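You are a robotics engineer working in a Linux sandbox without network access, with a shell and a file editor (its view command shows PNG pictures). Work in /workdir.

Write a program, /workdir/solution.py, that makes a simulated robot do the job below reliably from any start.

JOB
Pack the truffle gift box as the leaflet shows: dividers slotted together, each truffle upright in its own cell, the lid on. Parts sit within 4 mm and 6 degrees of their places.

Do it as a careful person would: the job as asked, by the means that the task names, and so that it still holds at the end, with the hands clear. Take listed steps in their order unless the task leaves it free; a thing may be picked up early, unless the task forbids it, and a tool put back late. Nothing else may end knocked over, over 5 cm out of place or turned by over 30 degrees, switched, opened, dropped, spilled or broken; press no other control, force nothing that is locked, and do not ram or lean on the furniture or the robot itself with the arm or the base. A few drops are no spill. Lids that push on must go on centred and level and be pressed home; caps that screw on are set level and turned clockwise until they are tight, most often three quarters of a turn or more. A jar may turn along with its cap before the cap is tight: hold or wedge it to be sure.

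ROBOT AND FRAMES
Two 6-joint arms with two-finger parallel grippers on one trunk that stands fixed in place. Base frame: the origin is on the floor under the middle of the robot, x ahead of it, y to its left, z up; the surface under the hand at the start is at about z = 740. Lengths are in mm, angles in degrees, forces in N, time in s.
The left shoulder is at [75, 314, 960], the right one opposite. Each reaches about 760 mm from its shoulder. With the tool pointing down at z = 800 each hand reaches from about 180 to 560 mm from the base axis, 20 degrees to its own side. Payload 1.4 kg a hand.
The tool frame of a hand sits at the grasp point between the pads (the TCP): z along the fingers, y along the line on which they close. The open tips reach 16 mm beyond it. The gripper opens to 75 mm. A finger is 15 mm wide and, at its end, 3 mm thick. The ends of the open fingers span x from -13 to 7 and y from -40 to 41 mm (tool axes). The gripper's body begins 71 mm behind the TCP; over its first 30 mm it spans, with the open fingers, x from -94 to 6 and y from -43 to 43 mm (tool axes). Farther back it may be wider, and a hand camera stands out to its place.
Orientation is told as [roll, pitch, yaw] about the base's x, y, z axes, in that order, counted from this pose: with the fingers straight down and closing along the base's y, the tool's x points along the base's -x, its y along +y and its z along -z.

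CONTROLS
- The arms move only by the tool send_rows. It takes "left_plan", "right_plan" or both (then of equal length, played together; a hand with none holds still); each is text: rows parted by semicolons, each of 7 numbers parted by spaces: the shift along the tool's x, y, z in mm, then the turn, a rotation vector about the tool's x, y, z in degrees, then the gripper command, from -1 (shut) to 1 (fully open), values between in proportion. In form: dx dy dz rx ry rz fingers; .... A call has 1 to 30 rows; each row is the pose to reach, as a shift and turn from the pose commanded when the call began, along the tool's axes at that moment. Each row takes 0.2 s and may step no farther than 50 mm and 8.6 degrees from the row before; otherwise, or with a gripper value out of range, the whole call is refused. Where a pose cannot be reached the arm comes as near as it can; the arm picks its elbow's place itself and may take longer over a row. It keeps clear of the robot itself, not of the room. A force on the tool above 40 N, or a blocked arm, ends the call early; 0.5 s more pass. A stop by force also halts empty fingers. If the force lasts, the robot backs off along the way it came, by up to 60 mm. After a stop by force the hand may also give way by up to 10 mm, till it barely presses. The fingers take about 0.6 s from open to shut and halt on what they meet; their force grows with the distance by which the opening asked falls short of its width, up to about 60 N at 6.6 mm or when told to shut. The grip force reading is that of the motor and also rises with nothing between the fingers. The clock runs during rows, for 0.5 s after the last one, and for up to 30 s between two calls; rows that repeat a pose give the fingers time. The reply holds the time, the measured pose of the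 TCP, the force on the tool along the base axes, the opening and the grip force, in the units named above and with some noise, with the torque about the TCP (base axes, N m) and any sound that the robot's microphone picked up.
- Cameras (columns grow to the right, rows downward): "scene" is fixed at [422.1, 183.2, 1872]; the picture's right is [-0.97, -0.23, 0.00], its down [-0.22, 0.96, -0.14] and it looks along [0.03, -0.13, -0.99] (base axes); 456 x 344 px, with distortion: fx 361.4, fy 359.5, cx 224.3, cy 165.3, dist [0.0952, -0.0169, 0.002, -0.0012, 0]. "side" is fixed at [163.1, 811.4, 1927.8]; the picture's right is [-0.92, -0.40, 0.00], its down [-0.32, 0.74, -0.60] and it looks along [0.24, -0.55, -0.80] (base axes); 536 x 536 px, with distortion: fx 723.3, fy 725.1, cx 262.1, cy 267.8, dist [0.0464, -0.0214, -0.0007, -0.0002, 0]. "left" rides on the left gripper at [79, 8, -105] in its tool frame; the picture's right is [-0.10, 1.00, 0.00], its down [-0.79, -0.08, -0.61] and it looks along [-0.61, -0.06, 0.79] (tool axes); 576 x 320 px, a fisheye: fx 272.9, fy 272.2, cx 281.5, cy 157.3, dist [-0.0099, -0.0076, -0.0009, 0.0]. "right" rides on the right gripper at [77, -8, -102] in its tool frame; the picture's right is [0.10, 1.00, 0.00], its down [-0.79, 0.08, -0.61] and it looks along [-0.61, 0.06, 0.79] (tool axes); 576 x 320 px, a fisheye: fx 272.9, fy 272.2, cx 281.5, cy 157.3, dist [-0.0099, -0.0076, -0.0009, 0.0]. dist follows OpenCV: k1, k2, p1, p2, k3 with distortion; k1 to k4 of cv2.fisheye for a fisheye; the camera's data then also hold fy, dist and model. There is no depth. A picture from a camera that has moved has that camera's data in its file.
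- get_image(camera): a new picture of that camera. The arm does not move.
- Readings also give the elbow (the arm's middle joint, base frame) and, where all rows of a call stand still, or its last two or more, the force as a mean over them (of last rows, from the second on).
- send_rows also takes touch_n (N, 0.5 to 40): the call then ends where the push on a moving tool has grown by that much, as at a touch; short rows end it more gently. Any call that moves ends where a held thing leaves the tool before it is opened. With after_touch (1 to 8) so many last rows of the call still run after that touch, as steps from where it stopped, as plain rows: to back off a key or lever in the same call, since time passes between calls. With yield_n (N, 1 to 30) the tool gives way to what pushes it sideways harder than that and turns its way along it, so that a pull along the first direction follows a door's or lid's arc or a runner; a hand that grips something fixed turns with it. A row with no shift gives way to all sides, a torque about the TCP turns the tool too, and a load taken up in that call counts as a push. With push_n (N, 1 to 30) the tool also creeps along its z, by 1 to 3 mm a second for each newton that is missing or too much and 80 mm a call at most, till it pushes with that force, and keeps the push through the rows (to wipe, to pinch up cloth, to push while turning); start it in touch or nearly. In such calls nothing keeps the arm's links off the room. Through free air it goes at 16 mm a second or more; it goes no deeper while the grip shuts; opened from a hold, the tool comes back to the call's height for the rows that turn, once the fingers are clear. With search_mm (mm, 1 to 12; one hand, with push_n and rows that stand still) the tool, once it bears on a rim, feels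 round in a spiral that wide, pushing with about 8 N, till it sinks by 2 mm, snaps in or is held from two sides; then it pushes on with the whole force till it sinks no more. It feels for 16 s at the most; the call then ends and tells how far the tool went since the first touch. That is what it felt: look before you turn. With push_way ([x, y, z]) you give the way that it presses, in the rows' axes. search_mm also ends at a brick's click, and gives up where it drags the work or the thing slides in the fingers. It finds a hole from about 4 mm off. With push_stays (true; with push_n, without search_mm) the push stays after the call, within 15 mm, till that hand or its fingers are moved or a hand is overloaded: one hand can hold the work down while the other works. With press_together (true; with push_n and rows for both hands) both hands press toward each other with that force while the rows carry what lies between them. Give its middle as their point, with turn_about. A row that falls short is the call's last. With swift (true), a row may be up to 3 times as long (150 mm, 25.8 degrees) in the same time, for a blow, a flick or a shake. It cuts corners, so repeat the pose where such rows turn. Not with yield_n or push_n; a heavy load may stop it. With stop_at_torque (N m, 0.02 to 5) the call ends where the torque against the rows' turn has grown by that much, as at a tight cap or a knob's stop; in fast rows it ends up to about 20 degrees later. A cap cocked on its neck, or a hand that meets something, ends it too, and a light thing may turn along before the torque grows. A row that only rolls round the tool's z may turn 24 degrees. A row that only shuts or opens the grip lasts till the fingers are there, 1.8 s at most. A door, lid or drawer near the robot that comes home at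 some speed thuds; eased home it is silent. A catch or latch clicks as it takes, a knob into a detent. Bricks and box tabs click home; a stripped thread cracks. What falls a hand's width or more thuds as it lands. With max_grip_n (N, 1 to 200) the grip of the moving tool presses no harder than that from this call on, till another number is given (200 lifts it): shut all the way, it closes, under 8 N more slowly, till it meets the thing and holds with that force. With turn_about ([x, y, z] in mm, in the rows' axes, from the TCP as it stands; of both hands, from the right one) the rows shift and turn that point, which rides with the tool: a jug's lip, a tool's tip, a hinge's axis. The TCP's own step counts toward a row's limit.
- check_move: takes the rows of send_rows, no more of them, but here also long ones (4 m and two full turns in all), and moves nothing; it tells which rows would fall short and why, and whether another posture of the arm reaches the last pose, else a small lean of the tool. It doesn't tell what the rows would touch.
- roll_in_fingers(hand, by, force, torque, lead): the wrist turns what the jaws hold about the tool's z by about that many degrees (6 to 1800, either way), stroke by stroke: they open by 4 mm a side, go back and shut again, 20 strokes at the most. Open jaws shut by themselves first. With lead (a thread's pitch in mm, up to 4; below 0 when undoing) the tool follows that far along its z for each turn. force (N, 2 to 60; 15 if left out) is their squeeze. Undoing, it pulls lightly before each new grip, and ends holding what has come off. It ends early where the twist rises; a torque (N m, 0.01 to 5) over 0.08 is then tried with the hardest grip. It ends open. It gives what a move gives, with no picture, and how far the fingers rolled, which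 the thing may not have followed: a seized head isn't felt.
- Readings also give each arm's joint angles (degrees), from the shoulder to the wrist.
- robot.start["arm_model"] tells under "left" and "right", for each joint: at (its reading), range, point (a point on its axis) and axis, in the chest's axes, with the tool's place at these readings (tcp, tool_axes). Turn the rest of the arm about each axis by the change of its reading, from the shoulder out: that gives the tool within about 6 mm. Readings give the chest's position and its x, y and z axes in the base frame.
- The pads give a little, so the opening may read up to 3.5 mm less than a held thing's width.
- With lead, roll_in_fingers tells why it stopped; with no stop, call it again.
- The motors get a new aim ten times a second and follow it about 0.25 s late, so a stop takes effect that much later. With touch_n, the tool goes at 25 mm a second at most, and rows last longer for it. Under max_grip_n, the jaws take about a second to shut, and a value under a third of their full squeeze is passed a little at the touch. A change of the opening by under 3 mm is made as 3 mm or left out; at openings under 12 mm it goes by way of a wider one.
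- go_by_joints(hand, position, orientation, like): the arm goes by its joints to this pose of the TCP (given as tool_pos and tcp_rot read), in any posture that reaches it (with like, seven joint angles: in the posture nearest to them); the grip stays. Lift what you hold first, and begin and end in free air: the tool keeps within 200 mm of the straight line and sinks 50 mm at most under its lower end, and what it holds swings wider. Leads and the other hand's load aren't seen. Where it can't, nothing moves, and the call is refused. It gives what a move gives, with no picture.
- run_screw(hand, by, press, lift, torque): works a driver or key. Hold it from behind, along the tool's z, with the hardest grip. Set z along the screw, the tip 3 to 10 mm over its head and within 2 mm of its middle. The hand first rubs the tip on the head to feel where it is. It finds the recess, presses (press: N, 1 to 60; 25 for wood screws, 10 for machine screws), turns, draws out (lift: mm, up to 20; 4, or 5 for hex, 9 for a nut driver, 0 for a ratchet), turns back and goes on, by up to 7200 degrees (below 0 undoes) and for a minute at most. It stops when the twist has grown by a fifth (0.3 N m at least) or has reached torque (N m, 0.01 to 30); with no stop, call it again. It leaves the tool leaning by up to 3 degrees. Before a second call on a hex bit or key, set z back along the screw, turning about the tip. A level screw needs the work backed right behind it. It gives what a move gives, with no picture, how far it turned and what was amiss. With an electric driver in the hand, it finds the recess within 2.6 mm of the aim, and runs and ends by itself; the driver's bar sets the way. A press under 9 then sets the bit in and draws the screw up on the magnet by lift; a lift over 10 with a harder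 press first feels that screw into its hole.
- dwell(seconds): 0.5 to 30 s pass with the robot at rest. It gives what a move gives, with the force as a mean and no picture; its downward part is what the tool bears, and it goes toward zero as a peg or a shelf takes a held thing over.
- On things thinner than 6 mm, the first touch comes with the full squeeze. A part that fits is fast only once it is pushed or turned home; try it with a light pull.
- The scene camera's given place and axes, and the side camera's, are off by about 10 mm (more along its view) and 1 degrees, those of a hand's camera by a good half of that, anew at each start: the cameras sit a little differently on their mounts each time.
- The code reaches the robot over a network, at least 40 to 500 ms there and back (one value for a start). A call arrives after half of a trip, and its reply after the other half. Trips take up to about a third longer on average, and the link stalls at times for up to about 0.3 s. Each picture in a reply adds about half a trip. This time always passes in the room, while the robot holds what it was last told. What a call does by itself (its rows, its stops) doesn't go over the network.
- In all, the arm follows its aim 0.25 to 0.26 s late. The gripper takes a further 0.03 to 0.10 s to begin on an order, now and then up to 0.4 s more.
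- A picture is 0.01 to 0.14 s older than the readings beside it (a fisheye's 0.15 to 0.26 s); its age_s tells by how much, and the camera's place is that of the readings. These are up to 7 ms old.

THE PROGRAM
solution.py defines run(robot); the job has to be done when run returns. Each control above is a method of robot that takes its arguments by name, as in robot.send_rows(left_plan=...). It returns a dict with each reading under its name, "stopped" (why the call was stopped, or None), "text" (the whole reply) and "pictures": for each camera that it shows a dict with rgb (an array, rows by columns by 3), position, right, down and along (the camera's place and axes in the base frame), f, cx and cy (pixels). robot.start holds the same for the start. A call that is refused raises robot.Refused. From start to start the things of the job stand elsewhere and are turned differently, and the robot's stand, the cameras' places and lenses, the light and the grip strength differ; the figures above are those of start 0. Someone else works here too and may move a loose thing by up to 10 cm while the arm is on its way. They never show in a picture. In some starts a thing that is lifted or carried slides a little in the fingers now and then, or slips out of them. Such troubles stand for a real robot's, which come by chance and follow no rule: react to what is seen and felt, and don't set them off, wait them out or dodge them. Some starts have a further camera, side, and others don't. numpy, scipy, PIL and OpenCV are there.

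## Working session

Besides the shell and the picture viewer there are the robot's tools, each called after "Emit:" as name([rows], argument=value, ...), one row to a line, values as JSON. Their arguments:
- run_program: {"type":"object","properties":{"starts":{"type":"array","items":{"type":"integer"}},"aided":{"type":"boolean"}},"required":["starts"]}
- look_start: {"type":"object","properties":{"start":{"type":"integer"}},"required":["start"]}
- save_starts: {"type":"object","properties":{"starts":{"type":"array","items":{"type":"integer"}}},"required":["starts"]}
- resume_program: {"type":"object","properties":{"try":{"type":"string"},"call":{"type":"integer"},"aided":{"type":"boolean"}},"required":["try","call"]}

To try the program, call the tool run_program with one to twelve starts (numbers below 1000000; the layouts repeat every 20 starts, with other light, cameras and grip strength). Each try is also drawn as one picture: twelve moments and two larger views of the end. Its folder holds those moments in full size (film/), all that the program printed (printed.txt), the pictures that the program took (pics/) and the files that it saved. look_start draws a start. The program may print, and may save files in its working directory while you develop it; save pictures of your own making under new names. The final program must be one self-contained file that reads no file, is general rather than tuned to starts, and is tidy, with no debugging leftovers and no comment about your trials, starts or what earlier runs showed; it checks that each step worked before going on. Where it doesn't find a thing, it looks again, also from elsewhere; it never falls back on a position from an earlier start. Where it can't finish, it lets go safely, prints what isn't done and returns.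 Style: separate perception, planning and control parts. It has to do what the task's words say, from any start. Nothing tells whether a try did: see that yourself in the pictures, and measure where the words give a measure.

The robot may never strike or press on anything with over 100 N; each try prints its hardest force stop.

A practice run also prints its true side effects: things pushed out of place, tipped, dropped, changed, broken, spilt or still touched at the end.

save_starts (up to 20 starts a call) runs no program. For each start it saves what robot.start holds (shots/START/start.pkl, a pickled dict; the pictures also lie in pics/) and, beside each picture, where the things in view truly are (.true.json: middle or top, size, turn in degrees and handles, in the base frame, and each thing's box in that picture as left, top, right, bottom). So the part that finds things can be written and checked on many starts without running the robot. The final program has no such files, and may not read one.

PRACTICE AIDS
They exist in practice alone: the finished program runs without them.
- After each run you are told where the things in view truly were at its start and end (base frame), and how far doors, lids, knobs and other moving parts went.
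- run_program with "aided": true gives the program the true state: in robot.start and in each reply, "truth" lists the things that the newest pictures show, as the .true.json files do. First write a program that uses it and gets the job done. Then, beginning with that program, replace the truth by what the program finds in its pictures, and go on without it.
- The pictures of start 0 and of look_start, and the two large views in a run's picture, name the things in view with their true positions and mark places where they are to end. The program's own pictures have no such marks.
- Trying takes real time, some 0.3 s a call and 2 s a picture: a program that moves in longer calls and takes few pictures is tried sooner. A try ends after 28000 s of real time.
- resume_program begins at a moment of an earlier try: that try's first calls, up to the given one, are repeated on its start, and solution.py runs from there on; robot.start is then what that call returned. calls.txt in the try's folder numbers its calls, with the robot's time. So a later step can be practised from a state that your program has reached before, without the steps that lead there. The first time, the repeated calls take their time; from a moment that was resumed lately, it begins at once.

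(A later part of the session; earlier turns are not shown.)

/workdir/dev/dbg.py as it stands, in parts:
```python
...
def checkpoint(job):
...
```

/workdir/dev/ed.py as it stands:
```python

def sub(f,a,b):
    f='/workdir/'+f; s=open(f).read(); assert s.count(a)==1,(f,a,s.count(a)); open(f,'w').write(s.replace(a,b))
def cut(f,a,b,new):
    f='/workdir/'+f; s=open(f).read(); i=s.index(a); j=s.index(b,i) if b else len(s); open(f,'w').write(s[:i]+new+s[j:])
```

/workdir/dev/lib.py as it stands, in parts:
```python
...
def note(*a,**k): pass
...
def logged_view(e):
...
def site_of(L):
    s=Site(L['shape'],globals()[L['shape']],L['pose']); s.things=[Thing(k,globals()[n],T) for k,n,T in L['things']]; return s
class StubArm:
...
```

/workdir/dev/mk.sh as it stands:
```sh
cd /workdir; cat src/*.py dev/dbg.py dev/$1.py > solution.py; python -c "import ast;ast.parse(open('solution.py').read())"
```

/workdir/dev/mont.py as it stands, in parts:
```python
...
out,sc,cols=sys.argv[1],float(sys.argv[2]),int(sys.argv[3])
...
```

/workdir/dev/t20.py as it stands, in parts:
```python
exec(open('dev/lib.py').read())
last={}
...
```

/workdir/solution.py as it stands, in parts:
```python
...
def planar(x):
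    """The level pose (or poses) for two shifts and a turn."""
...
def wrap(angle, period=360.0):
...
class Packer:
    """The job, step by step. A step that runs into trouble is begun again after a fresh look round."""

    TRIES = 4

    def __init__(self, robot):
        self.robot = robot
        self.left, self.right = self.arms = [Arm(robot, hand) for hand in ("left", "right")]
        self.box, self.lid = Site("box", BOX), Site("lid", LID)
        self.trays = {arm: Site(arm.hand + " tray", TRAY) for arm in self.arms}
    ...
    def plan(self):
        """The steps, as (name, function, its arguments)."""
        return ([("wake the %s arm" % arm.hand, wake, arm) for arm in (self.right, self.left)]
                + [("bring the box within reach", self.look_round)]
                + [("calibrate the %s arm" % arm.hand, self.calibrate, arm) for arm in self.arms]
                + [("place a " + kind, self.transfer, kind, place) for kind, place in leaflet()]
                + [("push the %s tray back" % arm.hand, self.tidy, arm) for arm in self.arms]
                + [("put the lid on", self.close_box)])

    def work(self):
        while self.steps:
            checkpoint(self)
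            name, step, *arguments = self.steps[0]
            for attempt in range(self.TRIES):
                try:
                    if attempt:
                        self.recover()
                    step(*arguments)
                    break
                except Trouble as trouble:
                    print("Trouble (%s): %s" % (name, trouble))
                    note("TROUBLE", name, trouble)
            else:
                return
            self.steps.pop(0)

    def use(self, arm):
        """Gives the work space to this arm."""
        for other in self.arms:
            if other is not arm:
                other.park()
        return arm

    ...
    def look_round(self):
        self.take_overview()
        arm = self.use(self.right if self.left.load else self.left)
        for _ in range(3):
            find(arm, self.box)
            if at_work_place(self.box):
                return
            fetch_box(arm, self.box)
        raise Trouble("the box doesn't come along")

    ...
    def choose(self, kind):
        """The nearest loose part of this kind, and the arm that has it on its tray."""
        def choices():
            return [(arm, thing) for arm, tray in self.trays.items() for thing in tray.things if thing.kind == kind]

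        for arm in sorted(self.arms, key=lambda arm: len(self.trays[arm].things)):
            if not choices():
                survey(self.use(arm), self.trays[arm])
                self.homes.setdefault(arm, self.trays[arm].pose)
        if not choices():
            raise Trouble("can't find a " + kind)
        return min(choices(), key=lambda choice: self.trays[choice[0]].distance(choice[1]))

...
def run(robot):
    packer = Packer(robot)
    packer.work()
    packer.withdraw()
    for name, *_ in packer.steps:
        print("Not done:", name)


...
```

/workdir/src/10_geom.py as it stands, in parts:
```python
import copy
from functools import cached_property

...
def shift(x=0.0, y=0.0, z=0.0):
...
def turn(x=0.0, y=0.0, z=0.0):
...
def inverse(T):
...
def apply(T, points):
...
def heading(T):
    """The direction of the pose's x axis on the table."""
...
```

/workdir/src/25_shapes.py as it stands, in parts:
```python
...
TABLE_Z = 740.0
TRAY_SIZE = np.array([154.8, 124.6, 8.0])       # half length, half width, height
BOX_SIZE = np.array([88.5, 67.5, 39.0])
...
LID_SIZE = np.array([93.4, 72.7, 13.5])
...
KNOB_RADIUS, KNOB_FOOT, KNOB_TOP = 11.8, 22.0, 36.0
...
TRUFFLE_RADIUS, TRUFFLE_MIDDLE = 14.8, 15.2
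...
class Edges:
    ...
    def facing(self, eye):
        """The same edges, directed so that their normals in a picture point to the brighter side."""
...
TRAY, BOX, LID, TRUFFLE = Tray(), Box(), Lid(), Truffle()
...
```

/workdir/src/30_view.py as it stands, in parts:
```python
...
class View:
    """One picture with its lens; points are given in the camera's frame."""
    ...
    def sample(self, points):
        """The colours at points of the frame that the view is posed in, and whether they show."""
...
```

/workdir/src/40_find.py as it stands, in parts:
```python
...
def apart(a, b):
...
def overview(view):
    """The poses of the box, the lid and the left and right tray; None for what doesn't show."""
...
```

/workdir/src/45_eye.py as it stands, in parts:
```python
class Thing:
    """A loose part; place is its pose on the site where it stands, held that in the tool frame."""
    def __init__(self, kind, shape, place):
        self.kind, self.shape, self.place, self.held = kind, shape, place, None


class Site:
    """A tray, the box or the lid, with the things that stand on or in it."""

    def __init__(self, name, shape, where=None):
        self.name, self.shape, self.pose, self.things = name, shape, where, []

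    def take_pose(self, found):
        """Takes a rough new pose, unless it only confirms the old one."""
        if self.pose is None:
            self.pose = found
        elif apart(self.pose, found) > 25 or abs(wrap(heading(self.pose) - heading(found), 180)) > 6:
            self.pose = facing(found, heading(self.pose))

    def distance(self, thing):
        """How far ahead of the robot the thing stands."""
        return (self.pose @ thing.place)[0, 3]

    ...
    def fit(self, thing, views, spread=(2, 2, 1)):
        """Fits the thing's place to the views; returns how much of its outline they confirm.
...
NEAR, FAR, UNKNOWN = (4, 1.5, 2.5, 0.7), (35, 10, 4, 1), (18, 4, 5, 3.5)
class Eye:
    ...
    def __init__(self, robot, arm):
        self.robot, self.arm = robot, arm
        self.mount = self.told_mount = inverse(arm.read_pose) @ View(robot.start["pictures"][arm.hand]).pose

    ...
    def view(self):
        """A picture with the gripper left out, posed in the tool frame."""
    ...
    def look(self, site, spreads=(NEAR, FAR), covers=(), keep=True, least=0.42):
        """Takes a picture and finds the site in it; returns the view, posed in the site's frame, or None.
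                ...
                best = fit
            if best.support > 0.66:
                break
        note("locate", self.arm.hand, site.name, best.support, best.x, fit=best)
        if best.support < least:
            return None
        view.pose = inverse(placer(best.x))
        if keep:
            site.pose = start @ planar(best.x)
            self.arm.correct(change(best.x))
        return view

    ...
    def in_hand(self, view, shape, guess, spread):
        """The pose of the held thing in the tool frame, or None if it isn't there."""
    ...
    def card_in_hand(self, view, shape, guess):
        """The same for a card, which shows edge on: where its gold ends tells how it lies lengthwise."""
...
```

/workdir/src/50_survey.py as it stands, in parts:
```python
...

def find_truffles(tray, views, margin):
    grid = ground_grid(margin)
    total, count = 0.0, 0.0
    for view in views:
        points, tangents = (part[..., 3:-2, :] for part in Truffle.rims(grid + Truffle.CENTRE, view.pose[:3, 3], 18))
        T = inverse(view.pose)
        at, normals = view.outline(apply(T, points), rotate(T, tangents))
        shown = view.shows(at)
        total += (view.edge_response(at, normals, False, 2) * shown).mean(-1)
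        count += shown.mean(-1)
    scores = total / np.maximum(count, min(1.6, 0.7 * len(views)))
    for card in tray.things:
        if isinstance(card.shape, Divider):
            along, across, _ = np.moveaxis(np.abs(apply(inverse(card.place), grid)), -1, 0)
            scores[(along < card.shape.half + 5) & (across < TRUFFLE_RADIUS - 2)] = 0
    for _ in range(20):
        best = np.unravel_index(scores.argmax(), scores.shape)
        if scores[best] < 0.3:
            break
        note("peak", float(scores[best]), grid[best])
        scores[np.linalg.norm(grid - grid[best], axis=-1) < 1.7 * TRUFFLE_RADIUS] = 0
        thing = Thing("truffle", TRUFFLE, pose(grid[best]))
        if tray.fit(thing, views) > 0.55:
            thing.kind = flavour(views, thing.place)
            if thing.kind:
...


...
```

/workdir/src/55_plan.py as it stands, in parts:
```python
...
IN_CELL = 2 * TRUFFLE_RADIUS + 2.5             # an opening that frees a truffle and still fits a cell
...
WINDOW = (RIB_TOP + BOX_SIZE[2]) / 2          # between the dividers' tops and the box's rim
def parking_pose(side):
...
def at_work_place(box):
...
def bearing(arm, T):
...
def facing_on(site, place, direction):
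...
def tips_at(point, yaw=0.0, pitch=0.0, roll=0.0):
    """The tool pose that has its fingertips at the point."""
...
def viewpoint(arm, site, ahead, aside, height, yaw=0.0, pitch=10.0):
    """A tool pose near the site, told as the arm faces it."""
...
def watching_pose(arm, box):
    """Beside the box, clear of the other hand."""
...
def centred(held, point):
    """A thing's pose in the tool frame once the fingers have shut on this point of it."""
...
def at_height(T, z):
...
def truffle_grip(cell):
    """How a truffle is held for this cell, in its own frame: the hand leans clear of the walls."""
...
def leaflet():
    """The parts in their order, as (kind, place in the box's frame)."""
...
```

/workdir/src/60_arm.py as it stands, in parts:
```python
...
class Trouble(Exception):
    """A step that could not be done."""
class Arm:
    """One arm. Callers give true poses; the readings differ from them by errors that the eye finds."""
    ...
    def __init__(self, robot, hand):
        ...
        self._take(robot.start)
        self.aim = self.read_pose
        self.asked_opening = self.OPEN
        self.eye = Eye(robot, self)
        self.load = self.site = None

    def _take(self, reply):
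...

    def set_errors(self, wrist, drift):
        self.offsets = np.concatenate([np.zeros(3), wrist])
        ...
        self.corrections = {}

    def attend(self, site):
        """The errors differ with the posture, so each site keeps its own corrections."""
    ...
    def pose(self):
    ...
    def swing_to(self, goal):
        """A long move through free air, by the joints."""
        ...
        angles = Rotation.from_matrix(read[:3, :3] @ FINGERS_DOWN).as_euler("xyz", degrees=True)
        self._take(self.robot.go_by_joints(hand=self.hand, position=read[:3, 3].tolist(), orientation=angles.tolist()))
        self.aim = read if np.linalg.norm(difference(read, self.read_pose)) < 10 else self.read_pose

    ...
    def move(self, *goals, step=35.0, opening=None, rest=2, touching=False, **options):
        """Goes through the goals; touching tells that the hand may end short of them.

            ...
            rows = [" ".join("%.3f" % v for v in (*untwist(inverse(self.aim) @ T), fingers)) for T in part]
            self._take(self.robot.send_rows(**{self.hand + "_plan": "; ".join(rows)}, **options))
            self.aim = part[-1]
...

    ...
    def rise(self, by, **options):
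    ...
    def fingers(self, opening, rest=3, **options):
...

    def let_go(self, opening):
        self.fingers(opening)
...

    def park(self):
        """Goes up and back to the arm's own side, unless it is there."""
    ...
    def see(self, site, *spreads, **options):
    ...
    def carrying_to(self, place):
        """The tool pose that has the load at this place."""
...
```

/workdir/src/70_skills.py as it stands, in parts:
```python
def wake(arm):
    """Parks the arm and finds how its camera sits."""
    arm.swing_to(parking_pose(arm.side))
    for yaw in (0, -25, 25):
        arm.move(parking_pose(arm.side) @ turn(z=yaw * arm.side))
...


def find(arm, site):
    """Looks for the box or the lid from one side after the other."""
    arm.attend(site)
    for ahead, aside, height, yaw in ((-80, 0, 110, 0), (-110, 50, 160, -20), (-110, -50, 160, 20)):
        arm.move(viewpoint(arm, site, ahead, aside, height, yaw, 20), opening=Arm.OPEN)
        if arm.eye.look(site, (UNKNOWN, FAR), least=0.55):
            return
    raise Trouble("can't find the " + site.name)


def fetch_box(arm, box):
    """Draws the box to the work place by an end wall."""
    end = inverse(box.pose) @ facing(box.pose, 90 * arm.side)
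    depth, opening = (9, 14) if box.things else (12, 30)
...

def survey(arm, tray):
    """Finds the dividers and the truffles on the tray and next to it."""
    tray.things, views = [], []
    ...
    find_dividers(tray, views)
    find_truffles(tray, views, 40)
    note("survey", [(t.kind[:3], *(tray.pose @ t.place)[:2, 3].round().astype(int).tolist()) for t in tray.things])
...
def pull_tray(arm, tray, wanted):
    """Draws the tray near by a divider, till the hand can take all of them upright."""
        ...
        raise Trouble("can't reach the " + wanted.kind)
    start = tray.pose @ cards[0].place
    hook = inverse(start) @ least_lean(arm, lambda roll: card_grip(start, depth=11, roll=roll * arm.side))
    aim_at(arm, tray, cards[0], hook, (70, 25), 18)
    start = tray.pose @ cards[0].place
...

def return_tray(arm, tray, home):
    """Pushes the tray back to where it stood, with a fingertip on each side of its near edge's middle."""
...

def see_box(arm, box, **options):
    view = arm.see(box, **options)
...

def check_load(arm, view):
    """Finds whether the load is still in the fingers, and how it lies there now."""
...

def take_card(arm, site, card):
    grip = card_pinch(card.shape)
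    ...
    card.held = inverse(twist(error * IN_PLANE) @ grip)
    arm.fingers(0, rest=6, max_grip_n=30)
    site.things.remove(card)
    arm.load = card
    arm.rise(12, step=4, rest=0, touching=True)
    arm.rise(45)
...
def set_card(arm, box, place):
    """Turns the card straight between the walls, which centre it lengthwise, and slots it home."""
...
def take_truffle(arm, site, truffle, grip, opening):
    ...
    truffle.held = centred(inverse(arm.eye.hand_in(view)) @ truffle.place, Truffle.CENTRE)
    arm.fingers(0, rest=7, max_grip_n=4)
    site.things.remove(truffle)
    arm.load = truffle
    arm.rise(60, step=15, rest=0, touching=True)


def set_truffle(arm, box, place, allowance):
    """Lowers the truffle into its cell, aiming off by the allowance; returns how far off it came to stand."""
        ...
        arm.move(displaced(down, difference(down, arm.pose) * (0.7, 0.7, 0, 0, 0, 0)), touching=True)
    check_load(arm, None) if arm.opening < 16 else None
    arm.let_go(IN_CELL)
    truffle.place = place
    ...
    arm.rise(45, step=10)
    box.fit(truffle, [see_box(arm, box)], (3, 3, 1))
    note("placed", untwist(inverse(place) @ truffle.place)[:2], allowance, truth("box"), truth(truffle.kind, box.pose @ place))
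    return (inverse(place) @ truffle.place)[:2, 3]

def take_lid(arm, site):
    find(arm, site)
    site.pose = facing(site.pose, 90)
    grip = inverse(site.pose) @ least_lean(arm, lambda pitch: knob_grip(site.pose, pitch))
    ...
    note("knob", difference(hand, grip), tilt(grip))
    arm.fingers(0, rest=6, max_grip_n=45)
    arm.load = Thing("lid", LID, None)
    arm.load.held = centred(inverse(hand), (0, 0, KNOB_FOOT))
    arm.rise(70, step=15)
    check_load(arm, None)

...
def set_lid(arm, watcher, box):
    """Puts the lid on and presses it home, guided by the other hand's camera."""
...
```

View /workdir/runs/024_start2/film.png

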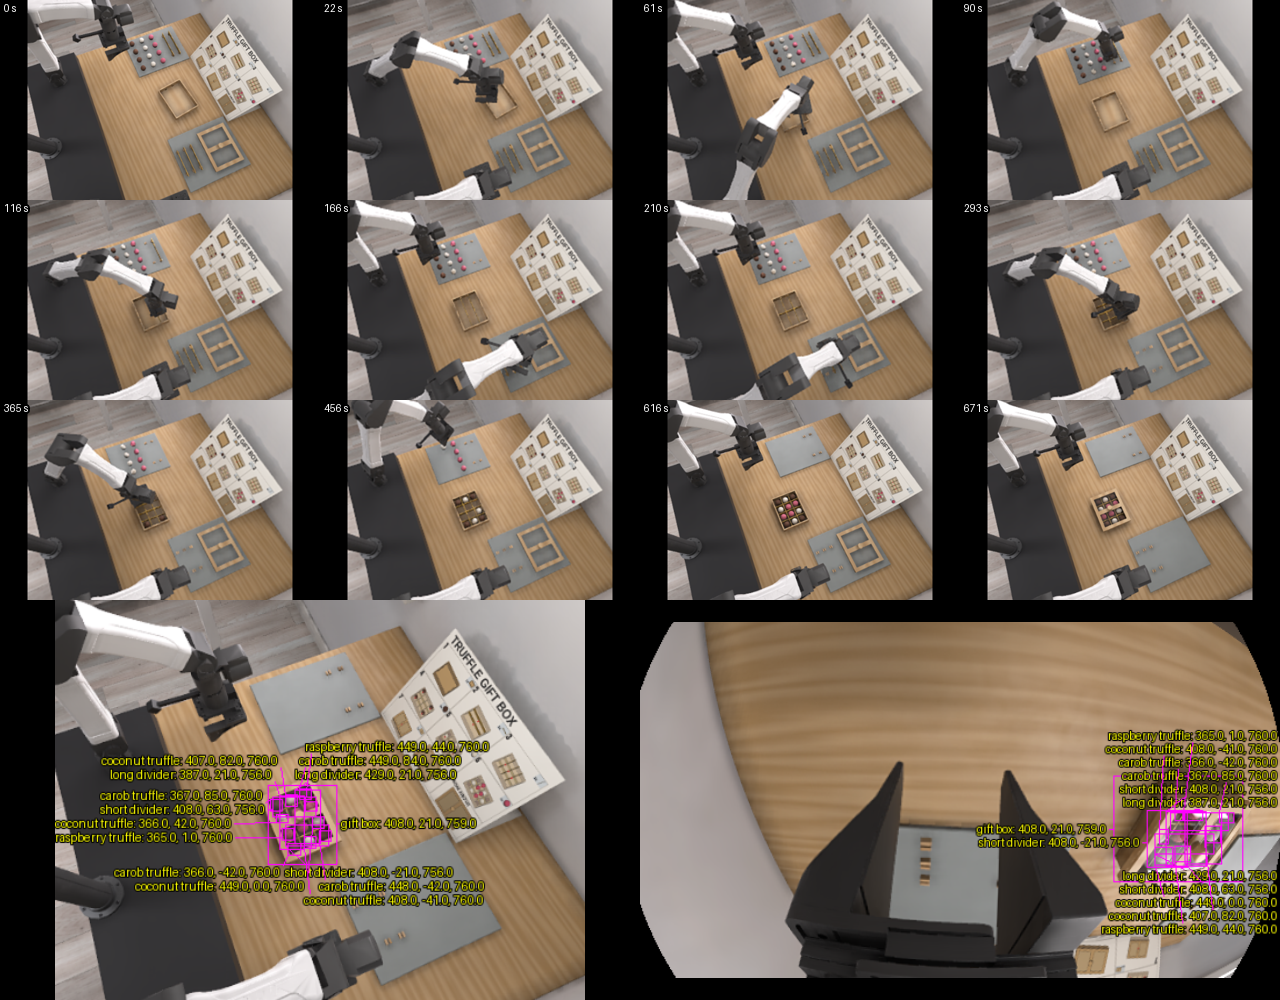

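```bash
cd /workdir; cp -r src old/src_024; cat > /tmp/p.py <<'EOF'
exec(open('/workdir/dev/ed.py').read())
# --- arm
sub('src/60_arm.py','''    def set_errors(self''','''    def _call(self, control, **arguments):
        try:
            self._take(control(**arguments))
        except self.robot.Refused as refusal:
            raise Trouble("the %s arm refused: %s" % (self.hand, refusal))

    def set_errors(self''')
sub('src/60_arm.py','''        self._take(self.robot.go_by_joints(hand=self.hand, position=read[:3, 3].tolist(), orientation=angles.tolist()))''',
'''        self._call(self.robot.go_by_joints, hand=self.hand, position=read[:3, 3].tolist(), orientation=angles.tolist())''')
sub('src/60_arm.py','''            self._take(self.robot.send_rows(**{self.hand + "_plan": "; ".join(rows)}, **options))''',
'''            self._call(self.robot.send_rows, **{self.hand + "_plan": "; ".join(rows)}, **options)''')
sub('src/60_arm.py','''                self.aim = self.read_pose
                raise Trouble("the %s arm was stopped''','''                self.aim = self.read_pose
                if "left the tool" in self.reply["stopped"]:
                    self.load = None
                raise Trouble("the %s arm was stopped''')
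sub('src/60_arm.py','''    def let_go(self, opening):''','''    def grip(self, site, thing, force):
        """Shuts the fingers on a thing of the site."""
        self.fingers(0, rest=7, max_grip_n=force)
        site.things = [other for other in site.things if other is not thing]
        self.load, thing.source = thing, site

    def let_go(self, opening):''')
sub('src/45_eye.py','''        self.kind, self.shape, self.place, self.held = kind, shape, place, None
''','''        self.kind, self.shape, self.place = kind, shape, place
        self.held = self.source = None
''')
sub('src/45_eye.py','''        self.name, self.shape, self.pose, self.things = name, shape, where, []
''','''        self.name, self.shape, self.things = name, shape, []
        self.pose = self.home = None
''')
sub('src/45_eye.py','def __init__(self, name, shape, where=None):','def __init__(self, name, shape):')
sub('dev/lib.py',"s=Site(L['shape'],globals()[L['shape']],L['pose']);","s=Site(L['shape'],globals()[L['shape']]); s.pose=L['pose'];")
# --- survey: the knob is no truffle
sub('src/50_survey.py','def find_truffles(tray, views, margin):','def find_truffles(tray, views, margin, others):')
sub('src/50_survey.py','''    for _ in range(20):
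        best = np.unravel''','''    for site, size in others:
        inside = np.abs(apply(inverse(site.pose) @ tray.pose, grid)[..., :2]) < size[:2] + 5
        scores[inside.all(-1)] = 0
    for _ in range(20):
        best = np.unravel''')
sub('src/70_skills.py','''def survey(arm, tray):
    """Finds the dividers and the truffles on the tray and next to it."""''','''def survey(arm, tray, box, lid):
    """Finds the dividers and the truffles on the tray and next to it."""''')
sub('src/70_skills.py','find_truffles(tray, views, 40)','find_truffles(tray, views, 40, [(box, BOX_SIZE), (lid, LID_SIZE)])')
# --- skills
sub('src/70_skills.py','''    arm.swing_to(parking_pose(arm.side))
''','''    with suppress(Trouble):
        arm.swing_to(parking_pose(arm.side))
''')
sub('src/10_geom.py','from functools','from contextlib import suppress\nfrom functools')
sub('src/70_skills.py','''    start = tray.pose @ cards[0].place
    arm.move(start @ hook, step=15)''','''    start = tray.pose @ cards[0].place
    tray.home = tray.pose if tray.home is None else tray.home
    arm.move(start @ hook, step=15)''')
cut('src/70_skills.py','def return_tray(','def see_box(','''def return_tray(arm, tray):
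    """Pushes the tray back to where it stood, with a fingertip on each side of its near edge's middle."""
    arm.attend(tray)
    for _ in range(4):
        arm.move(viewpoint(arm, tray, -125, 0, 130), opening=Arm.OPEN)
        arm.see(tray, (10, 4, 1.5, 0.4))
        note("pushed", tray.pose[:3, 3], heading(tray.pose), tray.home[:3, 3], heading(tray.home))
        if apart(tray.pose, tray.home) < 30:
            return
        edge = (-TRAY_SIZE[0], 0, 2)
        start, end = facing(tray.pose, 0) @ tips_at(edge), facing(tray.home, 0) @ tips_at(edge, pitch=10)
        arm.move(shift(-14, 0, 70) @ start, shift(-14, 0, 20) @ start)
        arm.move(shift(-14) @ start, shift(15) @ start, shift(25) @ end, step=10, touching=True)
        tray.pose = shift(*(arm.pose[:2, 3] - start[:2, 3])) @ tray.pose
        arm.move(shift(-20) @ arm.pose, shift(-20, 0, 70) @ arm.pose)
    raise Trouble("the %s doesn't slide back" % tray.name)


''')
cut('src/70_skills.py','def check_load(','def take_card(','''def check_grip(arm):
    """A thick load has gone if the fingers have shut."""
    if arm.opening < 16:
        kind, arm.load = arm.load.kind, None
        raise Trouble("the %s isn't in the fingers" % kind)


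def check_load(arm, view):
    """Finds whether the load is still in the fingers, and how it lies there now."""
    load = arm.load
    if isinstance(load.shape, Divider):
        held = arm.eye.card_in_hand(view, load.shape, load.held)
        if held is None:
            arm.load = None
            raise Trouble("the %s isn't in the fingers" % load.kind)
    else:
        check_grip(arm)
        held = arm.eye.in_hand(view, TRUFFLE, load.held, (2, 0.3, 2, 0.01, 0.01, 0.01)) if load.shape is TRUFFLE else None
    load.held = load.held if held is None else held


def put_back(arm):
    """Sets the load down where it was taken from."""
    site = arm.load.source
    arm.attend(site)
    down = arm.carrying_to(site.pose @ arm.load.place)
    arm.move(at_height(arm.pose, TABLE_Z + 110), at_height(down, TABLE_Z + 110), touching=True)
    arm.move(down, step=10, touching=True)
    arm.let_go(arm.opening + 8)
    arm.rise(60, step=15)


''')
sub('src/70_skills.py','''    arm.fingers(0, rest=6, max_grip_n=30)
    site.things.remove(card)
    arm.load = card
''','''    arm.grip(site, card, 30)
''')
sub('src/70_skills.py','''    arm.fingers(0, rest=7, max_grip_n=4)
    site.things.remove(truffle)
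    arm.load = truffle
    arm.rise(60, step=15, rest=0, touching=True)
''','''    arm.grip(site, truffle, 4)
    arm.rise(60, step=15, rest=0, touching=True)
    check_grip(arm)
''')
sub('src/70_skills.py','    check_load(arm, None) if arm.opening < 16 else None\n','    check_grip(arm)\n')
sub('src/70_skills.py','''    arm.fingers(0, rest=6, max_grip_n=45)
    arm.load = Thing("lid", LID, None)
    arm.load.held = centred(inverse(hand), (0, 0, KNOB_FOOT))
    arm.rise(70, step=15)
''','''    lid = Thing("lid", LID, np.eye(4))
    lid.held = centred(inverse(hand), (0, 0, KNOB_FOOT))
    arm.grip(site, lid, 45)
    arm.rise(70, step=15)
''')
s=open('/workdir/src/70_skills.py').read().replace('check_load(arm, None)','check_grip(arm)').replace('''def take_lid(arm, site):
    find(arm, site)
''','''def take_lid(arm, site):
''');open('/workdir/src/70_skills.py','w').write(s)
EOF
python /tmp/p.py
cat > src/80_job.py <<'EOF'


class Packer:
    """The job, step by step. A step that runs into trouble is begun again after a fresh look round."""

    TRIES = 5

    def __init__(self, robot):
        self.robot = robot
        self.left, self.right = self.arms = [Arm(robot, hand) for hand in ("left", "right")]
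        self.box, self.lid = Site("box", BOX), Site("lid", LID)
        self.trays = {arm: Site(arm.hand + " tray", TRAY) for arm in self.arms}
        self.box_at_hand = False
        self.allowance = 0.5
        self.steps = self.plan()

    def plan(self):
        """The steps, as (name, function, its arguments)."""
        return ([("wake the %s arm" % arm.hand, wake, arm) for arm in (self.right, self.left)]
                + [("find the box, the lid and the trays", self.take_overview)]
                + [("calibrate the %s arm" % arm.hand, self.calibrate, arm) for arm in self.arms]
                + [("place a " + kind, self.transfer, kind, place) for kind, place in leaflet()]
                + [("push the %s tray back" % arm.hand, self.tidy, arm) for arm in self.arms]
                + [("check the truffles", self.inspect), ("put the lid on", self.close_box)])

    def work(self):
        while self.steps:
            checkpoint(self)
            name, step, *arguments = self.steps[0]
            for attempt in range(self.TRIES):
                try:
                    if attempt:
                        self.recover()
                    step(*arguments)
                    break
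                except Trouble as trouble:
                    print("Trouble (%s): %s" % (name, trouble))
                    note("TROUBLE", name, trouble)
            else:
                return
            self.steps.pop(0)

    def use(self, arm):
        """Gives the work space to this arm."""
        for other in self.arms:
            if other is not arm:
                other.park()
        return arm

    def recover(self):
        """Clears the hands, and forgets what may have changed."""
        for arm in self.arms:
            arm.aim = arm.read_pose
            if not arm.load and arm.asked_opening < 14:
                arm.fingers(arm.opening + 4 if arm.opening > 16 else 16)
            arm.park()
            if arm.load:
                check_load(arm, arm.eye.view())
            self.trays[arm].things = []
        self.box_at_hand = False
        self.take_overview()

    def take_overview(self):
        """Finds the sites with the fixed cameras."""
        for arm in self.arms:
            arm.park()
        sites = {"box": self.box, "lid": self.lid, "left": self.trays[self.left], "right": self.trays[self.right]}
        for camera in ("scene", "side", "scene"):
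            if sites and camera in self.robot.start["pictures"]:
                for name, found in overview(View(self.robot.get_image(camera=camera)["pictures"][camera])).items():
                    if found is not None and name in sites:
                        sites.pop(name).take_hint(found)
        for site in sites.values():
            if site.pose is None:
                raise Trouble("can't find the " + site.name)

    def bring_box(self):
        """Makes sure that the box stands at the work place."""
        for _ in range(4):
            if self.box_at_hand:
                return
            arm = self.use(self.right if self.left.load else self.left)
            find(arm, self.box)
            self.box_at_hand = at_work_place(self.box)
            if not self.box_at_hand:
                fetch_box(arm, self.box)
        raise Trouble("the box doesn't come along")

    def calibrate(self, arm):
        self.bring_box()
        calibrate(self.use(arm), self.box)

    def choose(self, kind):
        """The nearest loose part of this kind, and the arm that has it on its tray."""
        def choices():
            return [(arm, thing) for arm, tray in self.trays.items() for thing in tray.things if thing.kind == kind]

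        for arm in sorted(self.arms, key=lambda arm: len(self.trays[arm].things)):
            if not choices():
                survey(self.use(arm), self.trays[arm], self.box, self.lid)
        if not choices():
            raise Trouble("can't find a " + kind)
        return min(choices(), key=lambda choice: self.trays[choice[0]].distance(choice[1]))

    def packed(self, place):
        return next((thing for thing in self.box.things if apart(thing.place, place) < 10), None)

    def transfer(self, kind, place):
        self.bring_box()
        packed = next((thing for thing in self.box.things if apart(thing.place, place) < 10 and thing.kind == kind), None)
        if packed and apart(packed.place, place) < TOLERANCE:
            return
        arm = next((arm for arm in self.arms if arm.load), None)
        arm, thing = (arm, arm.load) if arm else (self.left, packed) if packed else self.choose(kind)
        tray, place = self.trays[self.use(arm)], facing_on(self.box, place, -45 * arm.side)
        if thing.shape is not TRUFFLE:
            if not arm.load:
                pull_tray(arm, tray, thing)
                take_card(arm, tray, thing)
            set_card(arm, self.box, place)
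            return
        if not arm.load and not packed:
            thing.place = thing.place @ turn(z=bearing(arm, tray.pose @ thing.place) - heading(tray.pose @ thing.place))
            take_truffle(arm, tray, thing, truffle_grip(place), 46)
        for _ in range(3):
            if not arm.load:
                thing.place = pose(thing.place[:3, 3], place[:3, :3])
                take_truffle(arm, self.box, thing, truffle_grip(place), IN_CELL)
            miss = set_truffle(arm, self.box, place, self.allowance)
            far = np.hypot(*miss) > TOLERANCE
            self.allowance = np.clip(self.allowance - (0.7 if far else 0.25) * miss[0], -2.5, 2.5)
            if not far:
                return

    def tidy(self, arm):
        tray = self.trays[arm]
        if tray.home is not None:
            return_tray(self.use(arm), tray)

    def inspect(self):
        """Looks at all truffles once more, and sets right those that have shifted or are missing."""
        self.bring_box()
        check_truffles(self.use(self.left), self.box)
        for kind, place in leaflet():
            self.transfer(kind, place)

    def close_box(self):
        arm, watcher = self.right, self.left
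        if not arm.load:
            if apart(self.lid.pose, self.box.pose) < BOX_SIZE[1]:
                self.lid.pose = at_height(self.lid.pose, TABLE_Z + WINDOW)
            find(self.use(arm), self.lid)
            take_lid(arm, self.lid)
        self.bring_box()
        watcher.park()
        watcher.attend(self.box)
        watcher.move(watching_pose(watcher, self.box), opening=Arm.OPEN)
        see_box(watcher, self.box)
        self.lid.pose = self.lid.pose
        set_lid(arm, watcher, self.box)

    def withdraw(self):
        for arm in sorted(self.arms, key=lambda arm: arm.load is not None):
            with suppress(Trouble):
                arm.aim = arm.read_pose
                if arm.load:
                    put_back(arm)
            with suppress(Trouble):
                arm.let_go(max(arm.opening + 3, 16) if arm.asked_opening < 14 else arm.asked_opening)
                arm.park()


def run(robot):
    packer = Packer(robot)
    packer.work()
    packer.withdraw()
    for name, *_ in packer.steps:
        print("Not done:", name)
EOF
```

```text
(no output)
```

```bash
cd /workdir; grep -h -B1 placed runs/02[34]*/notes.txt | grep " fit " | awk '{printf "%s:%s ", substr($4,1,3),$5}'; echo; grep -n " fit .* 0.19" runs/024_start1/notes.txt; cat > dev/t22.py <<'EOF'
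exec(open('dev/lib.py').read())
log=pickle.load(open('runs/024_start2/log.pkl','rb'))
for e in log:
    if e['n'] in (398,420,432):
        L=e['look']; s=site_of(L); v=logged_view(e); v.pose=L['result']; out=[]
        for t in s.things:
            if t.shape is TRUFFLE:
                p=t.place; sup=s.fit(t,[v],(3,3,1)); 
                top=np.array([[(x,y,TRUFFLE_MIDDLE+8) for x in (-4,0,4) for y in (-4,0,4)]]); c,sh=v.sample(top+p[:3,3])
                out.append('%s %s %.2f %s %s'%(t.kind[:3],p[:2,3].round(),sup,(t.place-p)[:2,3].round(1),np.median(c[0],0).round()))
        print(e['n'],*out,sep='\n  ')
EOF
python dev/t22.py; python dev/mont.py /tmp/a.png 0.6 2 runs/024_start2/fit_398*locate* runs/024_start2/fit_420* runs/024_start2/fit_432* runs/024_start2/fit_456*in_hand*
```

```text
coc:0.79 ras:0.82 ras:0.93 ras:0.47 ras:1.00 ras:0.87 car:0.82 car:0.76 car:1.00 car:0.92 coc:0.84 coc:1.00 coc:0.88 coc:1.00 ras:0.85 ras:0.87 ras:0.83 ras:0.88 car:0.92 car:0.92 car:0.74 car:0.74 coc:1.00 coc:0.82 coc:1.00 coc:0.74 ras:0.77 ras:0.90 ras:0.80 ras:1.00 ras:0.85 car:0.82 car:0.73 car:0.92 car:0.92 coc:0.82 coc:1.00 coc:0.88 coc:1.00 ras:0.87 ras:0.90 ras:0.85 ras:1.00 car:1.00 car:0.96 car:0.80 car:0.82 coc:1.00 coc:0.84 coc:1.00 coc:0.88 ras:0.78 ras:0.84 ras:0.92 ras:0.84 
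67:  50   83 fit short divider 0.19 [ 4.66  0.36 -0.12  0.04]
689: 417  896 fit raspberry 0.92 [ 0.19  0.14 -0.    0.  ]
398
  car [63. 41.] 0.40 [0. 0.] [42. 35. 32.]
  car [-64.  41.] 0.81 [0.2 0.4] [91. 64. 52.]
  car [ 63. -42.] 0.96 [-0.1 -0.1] [84. 58. 48.]
  car [-64. -41.] 0.81 [-0.   0.2] [90. 62. 51.]
  coc [62.  0.] 0.80 [-0.2  0.5] [205. 195. 184.]
  coc [-62.  -1.] 0.81 [ 0.6 -0.1] [205. 189. 180.]
  coc [21. 41.] 1.00 [ 0.  -0.2] [200. 188. 178.]
  coc [-21. -42.] 1.00 [ 0.1 -0.1] [175. 162. 152.]
  ras [19. -1.] 0.89 [ 0.6 -0.3] [185. 101. 119.]
  ras [-20.   0.] 0.87 [ 0.5 -0.1] [191.  93. 113.]
  ras [-23.  41.] 1.00 [0.1 0.3] [175.  95. 110.]
  ras [ 21. -42.] 1.00 [-0.7 -0.9] [147.  77.  89.]
420
  car [63. 41.] 0.96 [-1.  -0.4] [101.  70.  58.]
  car [-64.  41.] 0.86 [-0.1  0.5] [97. 68. 55.]
  car [ 63. -42.] 1.00 [-0.1 -0.1] [79. 57. 49.]
  car [-64. -41.] 0.73 [0.1 0.1] [96. 67. 54.]
  coc [62.  0.] 0.92 [ 0.3 -0.1] [216. 203. 195.]
  coc [-62.  -1.] 0.94 [0.4 0.1] [211. 199. 191.]
  coc [21. 41.] 0.96 [0.1 0.1] [212. 200. 190.]
  coc [-21. -42.] 0.86 [0.3 0. ] [209. 198. 188.]
  ras [19. -1.] 0.92 [ 0.5 -0.2] [203. 104. 126.]
  ras [-20.   0.] 0.90 [0.4 0.1] [208. 115. 134.]
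  ras [-23.  41.] 0.94 [-0.3  0.5] [197. 102. 122.]
  ras [ 20. -43.] 0.95 [-0.1  0. ] [191.  98. 118.]
432
  car [63. 41.] 0.87 [-0.9 -0.6] [99. 70. 58.]
  car [-64.  41.] 0.60 [-0.9  1. ] [66. 53. 47.]
  car [ 63. -42.] 0.88 [ 0.4 -0.3] [101.  71.  58.]
  car [-64. -41.] 0.86 [-0.5  0. ] [92. 65. 54.]
  coc [62.  0.] 0.92 [0.2 0.1] [217. 205. 197.]
  coc [-62.  -1.] 0.96 [0.4 0.3] [203. 191. 184.]
  coc [21. 41.] 0.96 [-0.2 -0. ] [216. 203. 196.]
  coc [-21. -42.] 0.86 [-0.  -0.1] [223. 212. 201.]
  ras [19. -1.] 0.92 [-0.1 -0.3] [199. 100. 124.]
  ras [-20.   0.] 0.89 [-0.3 -0. ] [208. 117. 139.]
  ras [-23.  41.] 0.93 [-0.2  1.1] [201. 104. 126.]
  ras [ 20. -43.] 0.96 [-0.3  0.1] [201. 100. 123.]
```

View /tmp/a.png

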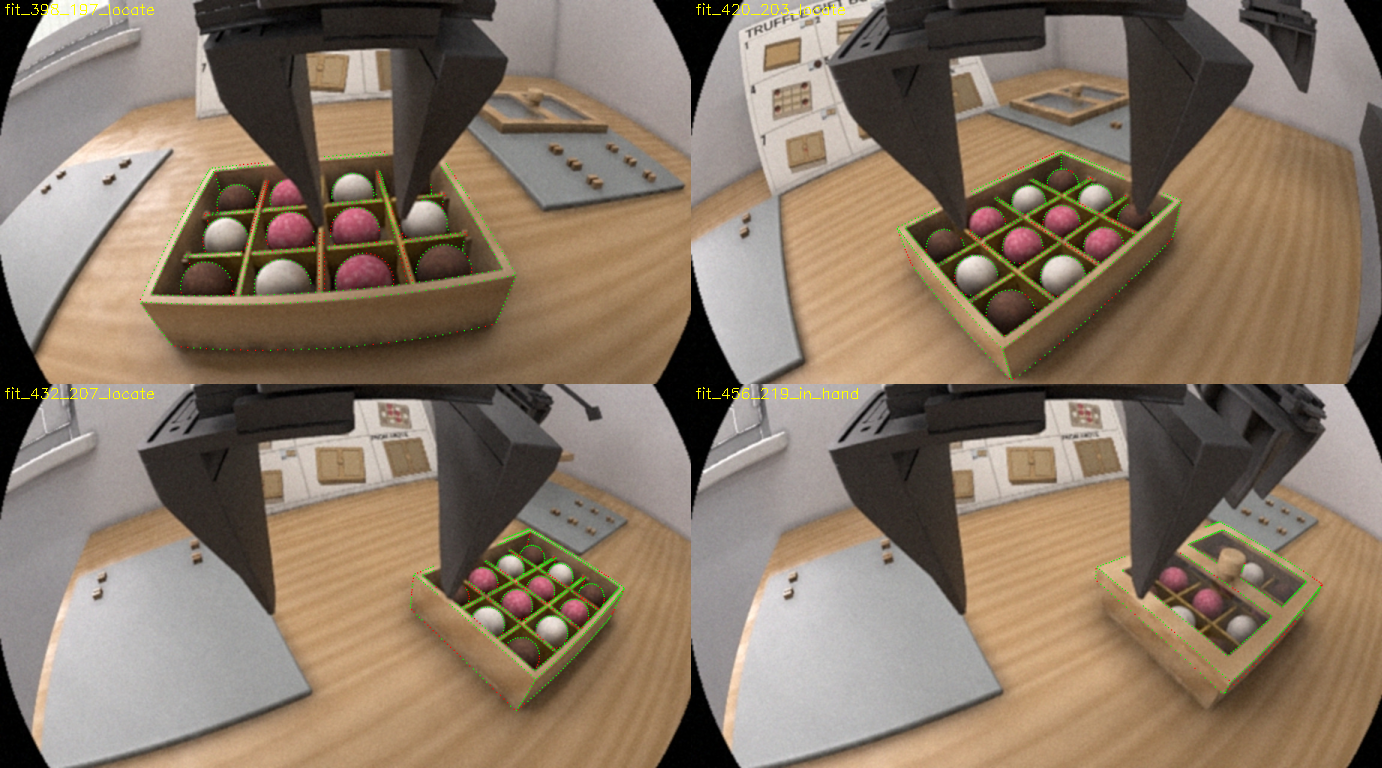

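```bash
cd /workdir; cat > /tmp/p.py <<'EOF'
exec(open('/workdir/dev/ed.py').read())
cut('src/45_eye.py','    def take_pose(','    def distance(','''    def take_hint(self, found):
        """Takes a rough new pose, unless it only confirms the old one."""
        if self.pose is None:
            self.pose = found
        elif apart(self.pose, found) > 25 or abs(wrap(heading(self.pose) - heading(found), 180)) > 6:
            self.pose = facing(found, heading(self.pose))

''')
sub('src/45_eye.py','        self.pose = self.home = None\n','        self.pose = self.last_seen = self.home = None\n')
sub('src/45_eye.py','            site.pose = start @ planar(best.x)\n','            site.pose = site.last_seen = start @ planar(best.x)\n')
cut('src/70_skills.py','def find(arm','def fetch_box','''def find(arm, site):
    """Looks for the box or the lid where it is thought to be and where it last was, from one side after the other."""
    arm.attend(site)
    guesses = [site.pose] + [T for T in [site.last_seen] if T is not None and apart(T, site.pose) > 40]
    for ahead, aside, height, yaw in ((-80, 0, 110, 0), (-110, 50, 160, -20), (-110, -50, 160, 20)):
        for site.pose in guesses:
            arm.move(viewpoint(arm, site, ahead, aside, height, yaw, 20), opening=Arm.OPEN)
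            if arm.eye.look(site, (UNKNOWN, FAR), least=0.55):
                return
    raise Trouble("can't find the " + site.name)


''')
sub('src/70_skills.py','''    box.fit(truffle, [see_box(arm, box)], (3, 3, 1))
''','''    if box.fit(truffle, [see_box(arm, box)], (3, 3, 1)) < 0.55:
        check_truffles(arm, box)
    if truffle not in box.things:
        raise Trouble("the %s isn't in its cell" % truffle.kind)
''')
sub('src/70_skills.py','''def take_lid(''','''def check_truffles(arm, box):
    """Measures where the truffles stand in the box, and strikes out those that aren't there."""
    views = []
    arm.attend(box)
    for ahead, aside, yaw in ((-20, 45, -30), (-20, -45, 30)):
        arm.move(viewpoint(arm, box, ahead, aside, 100, yaw), opening=Arm.OPEN)
        views.append(see_box(arm, box))
    box.things = [thing for thing in box.things if thing.shape is not TRUFFLE or box.fit(thing, views, (3, 3, 1)) > 0.35]


def take_lid(''')
sub('src/55_plan.py','CLEAR = ','TOLERANCE = 2.8                               # a truffle that is seen farther off is set anew\nCLEAR = ')
cut('src/80_job.py','    def packed(self','    def transfer(','')
sub('src/80_job.py','        self.lid.pose = self.lid.pose\n','')
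sub('src/80_job.py','''            if apart(self.lid.pose, self.box.pose) < BOX_SIZE[1]:''','''            if apart(self.lid.pose, self.box.last_seen) < BOX_SIZE[1]:''')
EOF
python /tmp/p.py; sh dev/mk.sh e8; cat > dev/names.py <<'EOF'
"""poor man's pyflakes: global names used but never defined, and defined but never used"""
import sys,dis,builtins,types,ast
src=open(sys.argv[1]).read(); code=compile(src,'x','exec'); ns={}; exec(code,ns); used=set(); attrs=set()
def walk(c):
    for i in dis.get_instructions(c):
        if i.opname in('LOAD_GLOBAL','LOAD_NAME'): used.add((i.argval,c.co_name))
        if i.opname in('LOAD_ATTR','LOAD_METHOD'): attrs.add(i.argval)
    for k in c.co_consts:
        if isinstance(k,types.CodeType): walk(k)
walk(code)
cls={k for v in ns.values() if isinstance(v,type) for k in vars(v)}
print('undefined',sorted(u for u in used if u[0] not in ns and not hasattr(builtins,u[0]) and u[0] not in cls))
print('unused',sorted(k for k in ns if k not in {u for u,_ in used} and not k.startswith('__')))
print('unused members',sorted(f'{v.__name__}.{k}' for v in ns.values() if isinstance(v,type) and v.__module__=='builtins' for k in vars(v) if k not in attrs and not k.startswith('__')))
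EOF
python dev/names.py solution.py
```

```text
undefined []
unused ['MOVES', 'report', 'run']
unused members ['View.rays']
```

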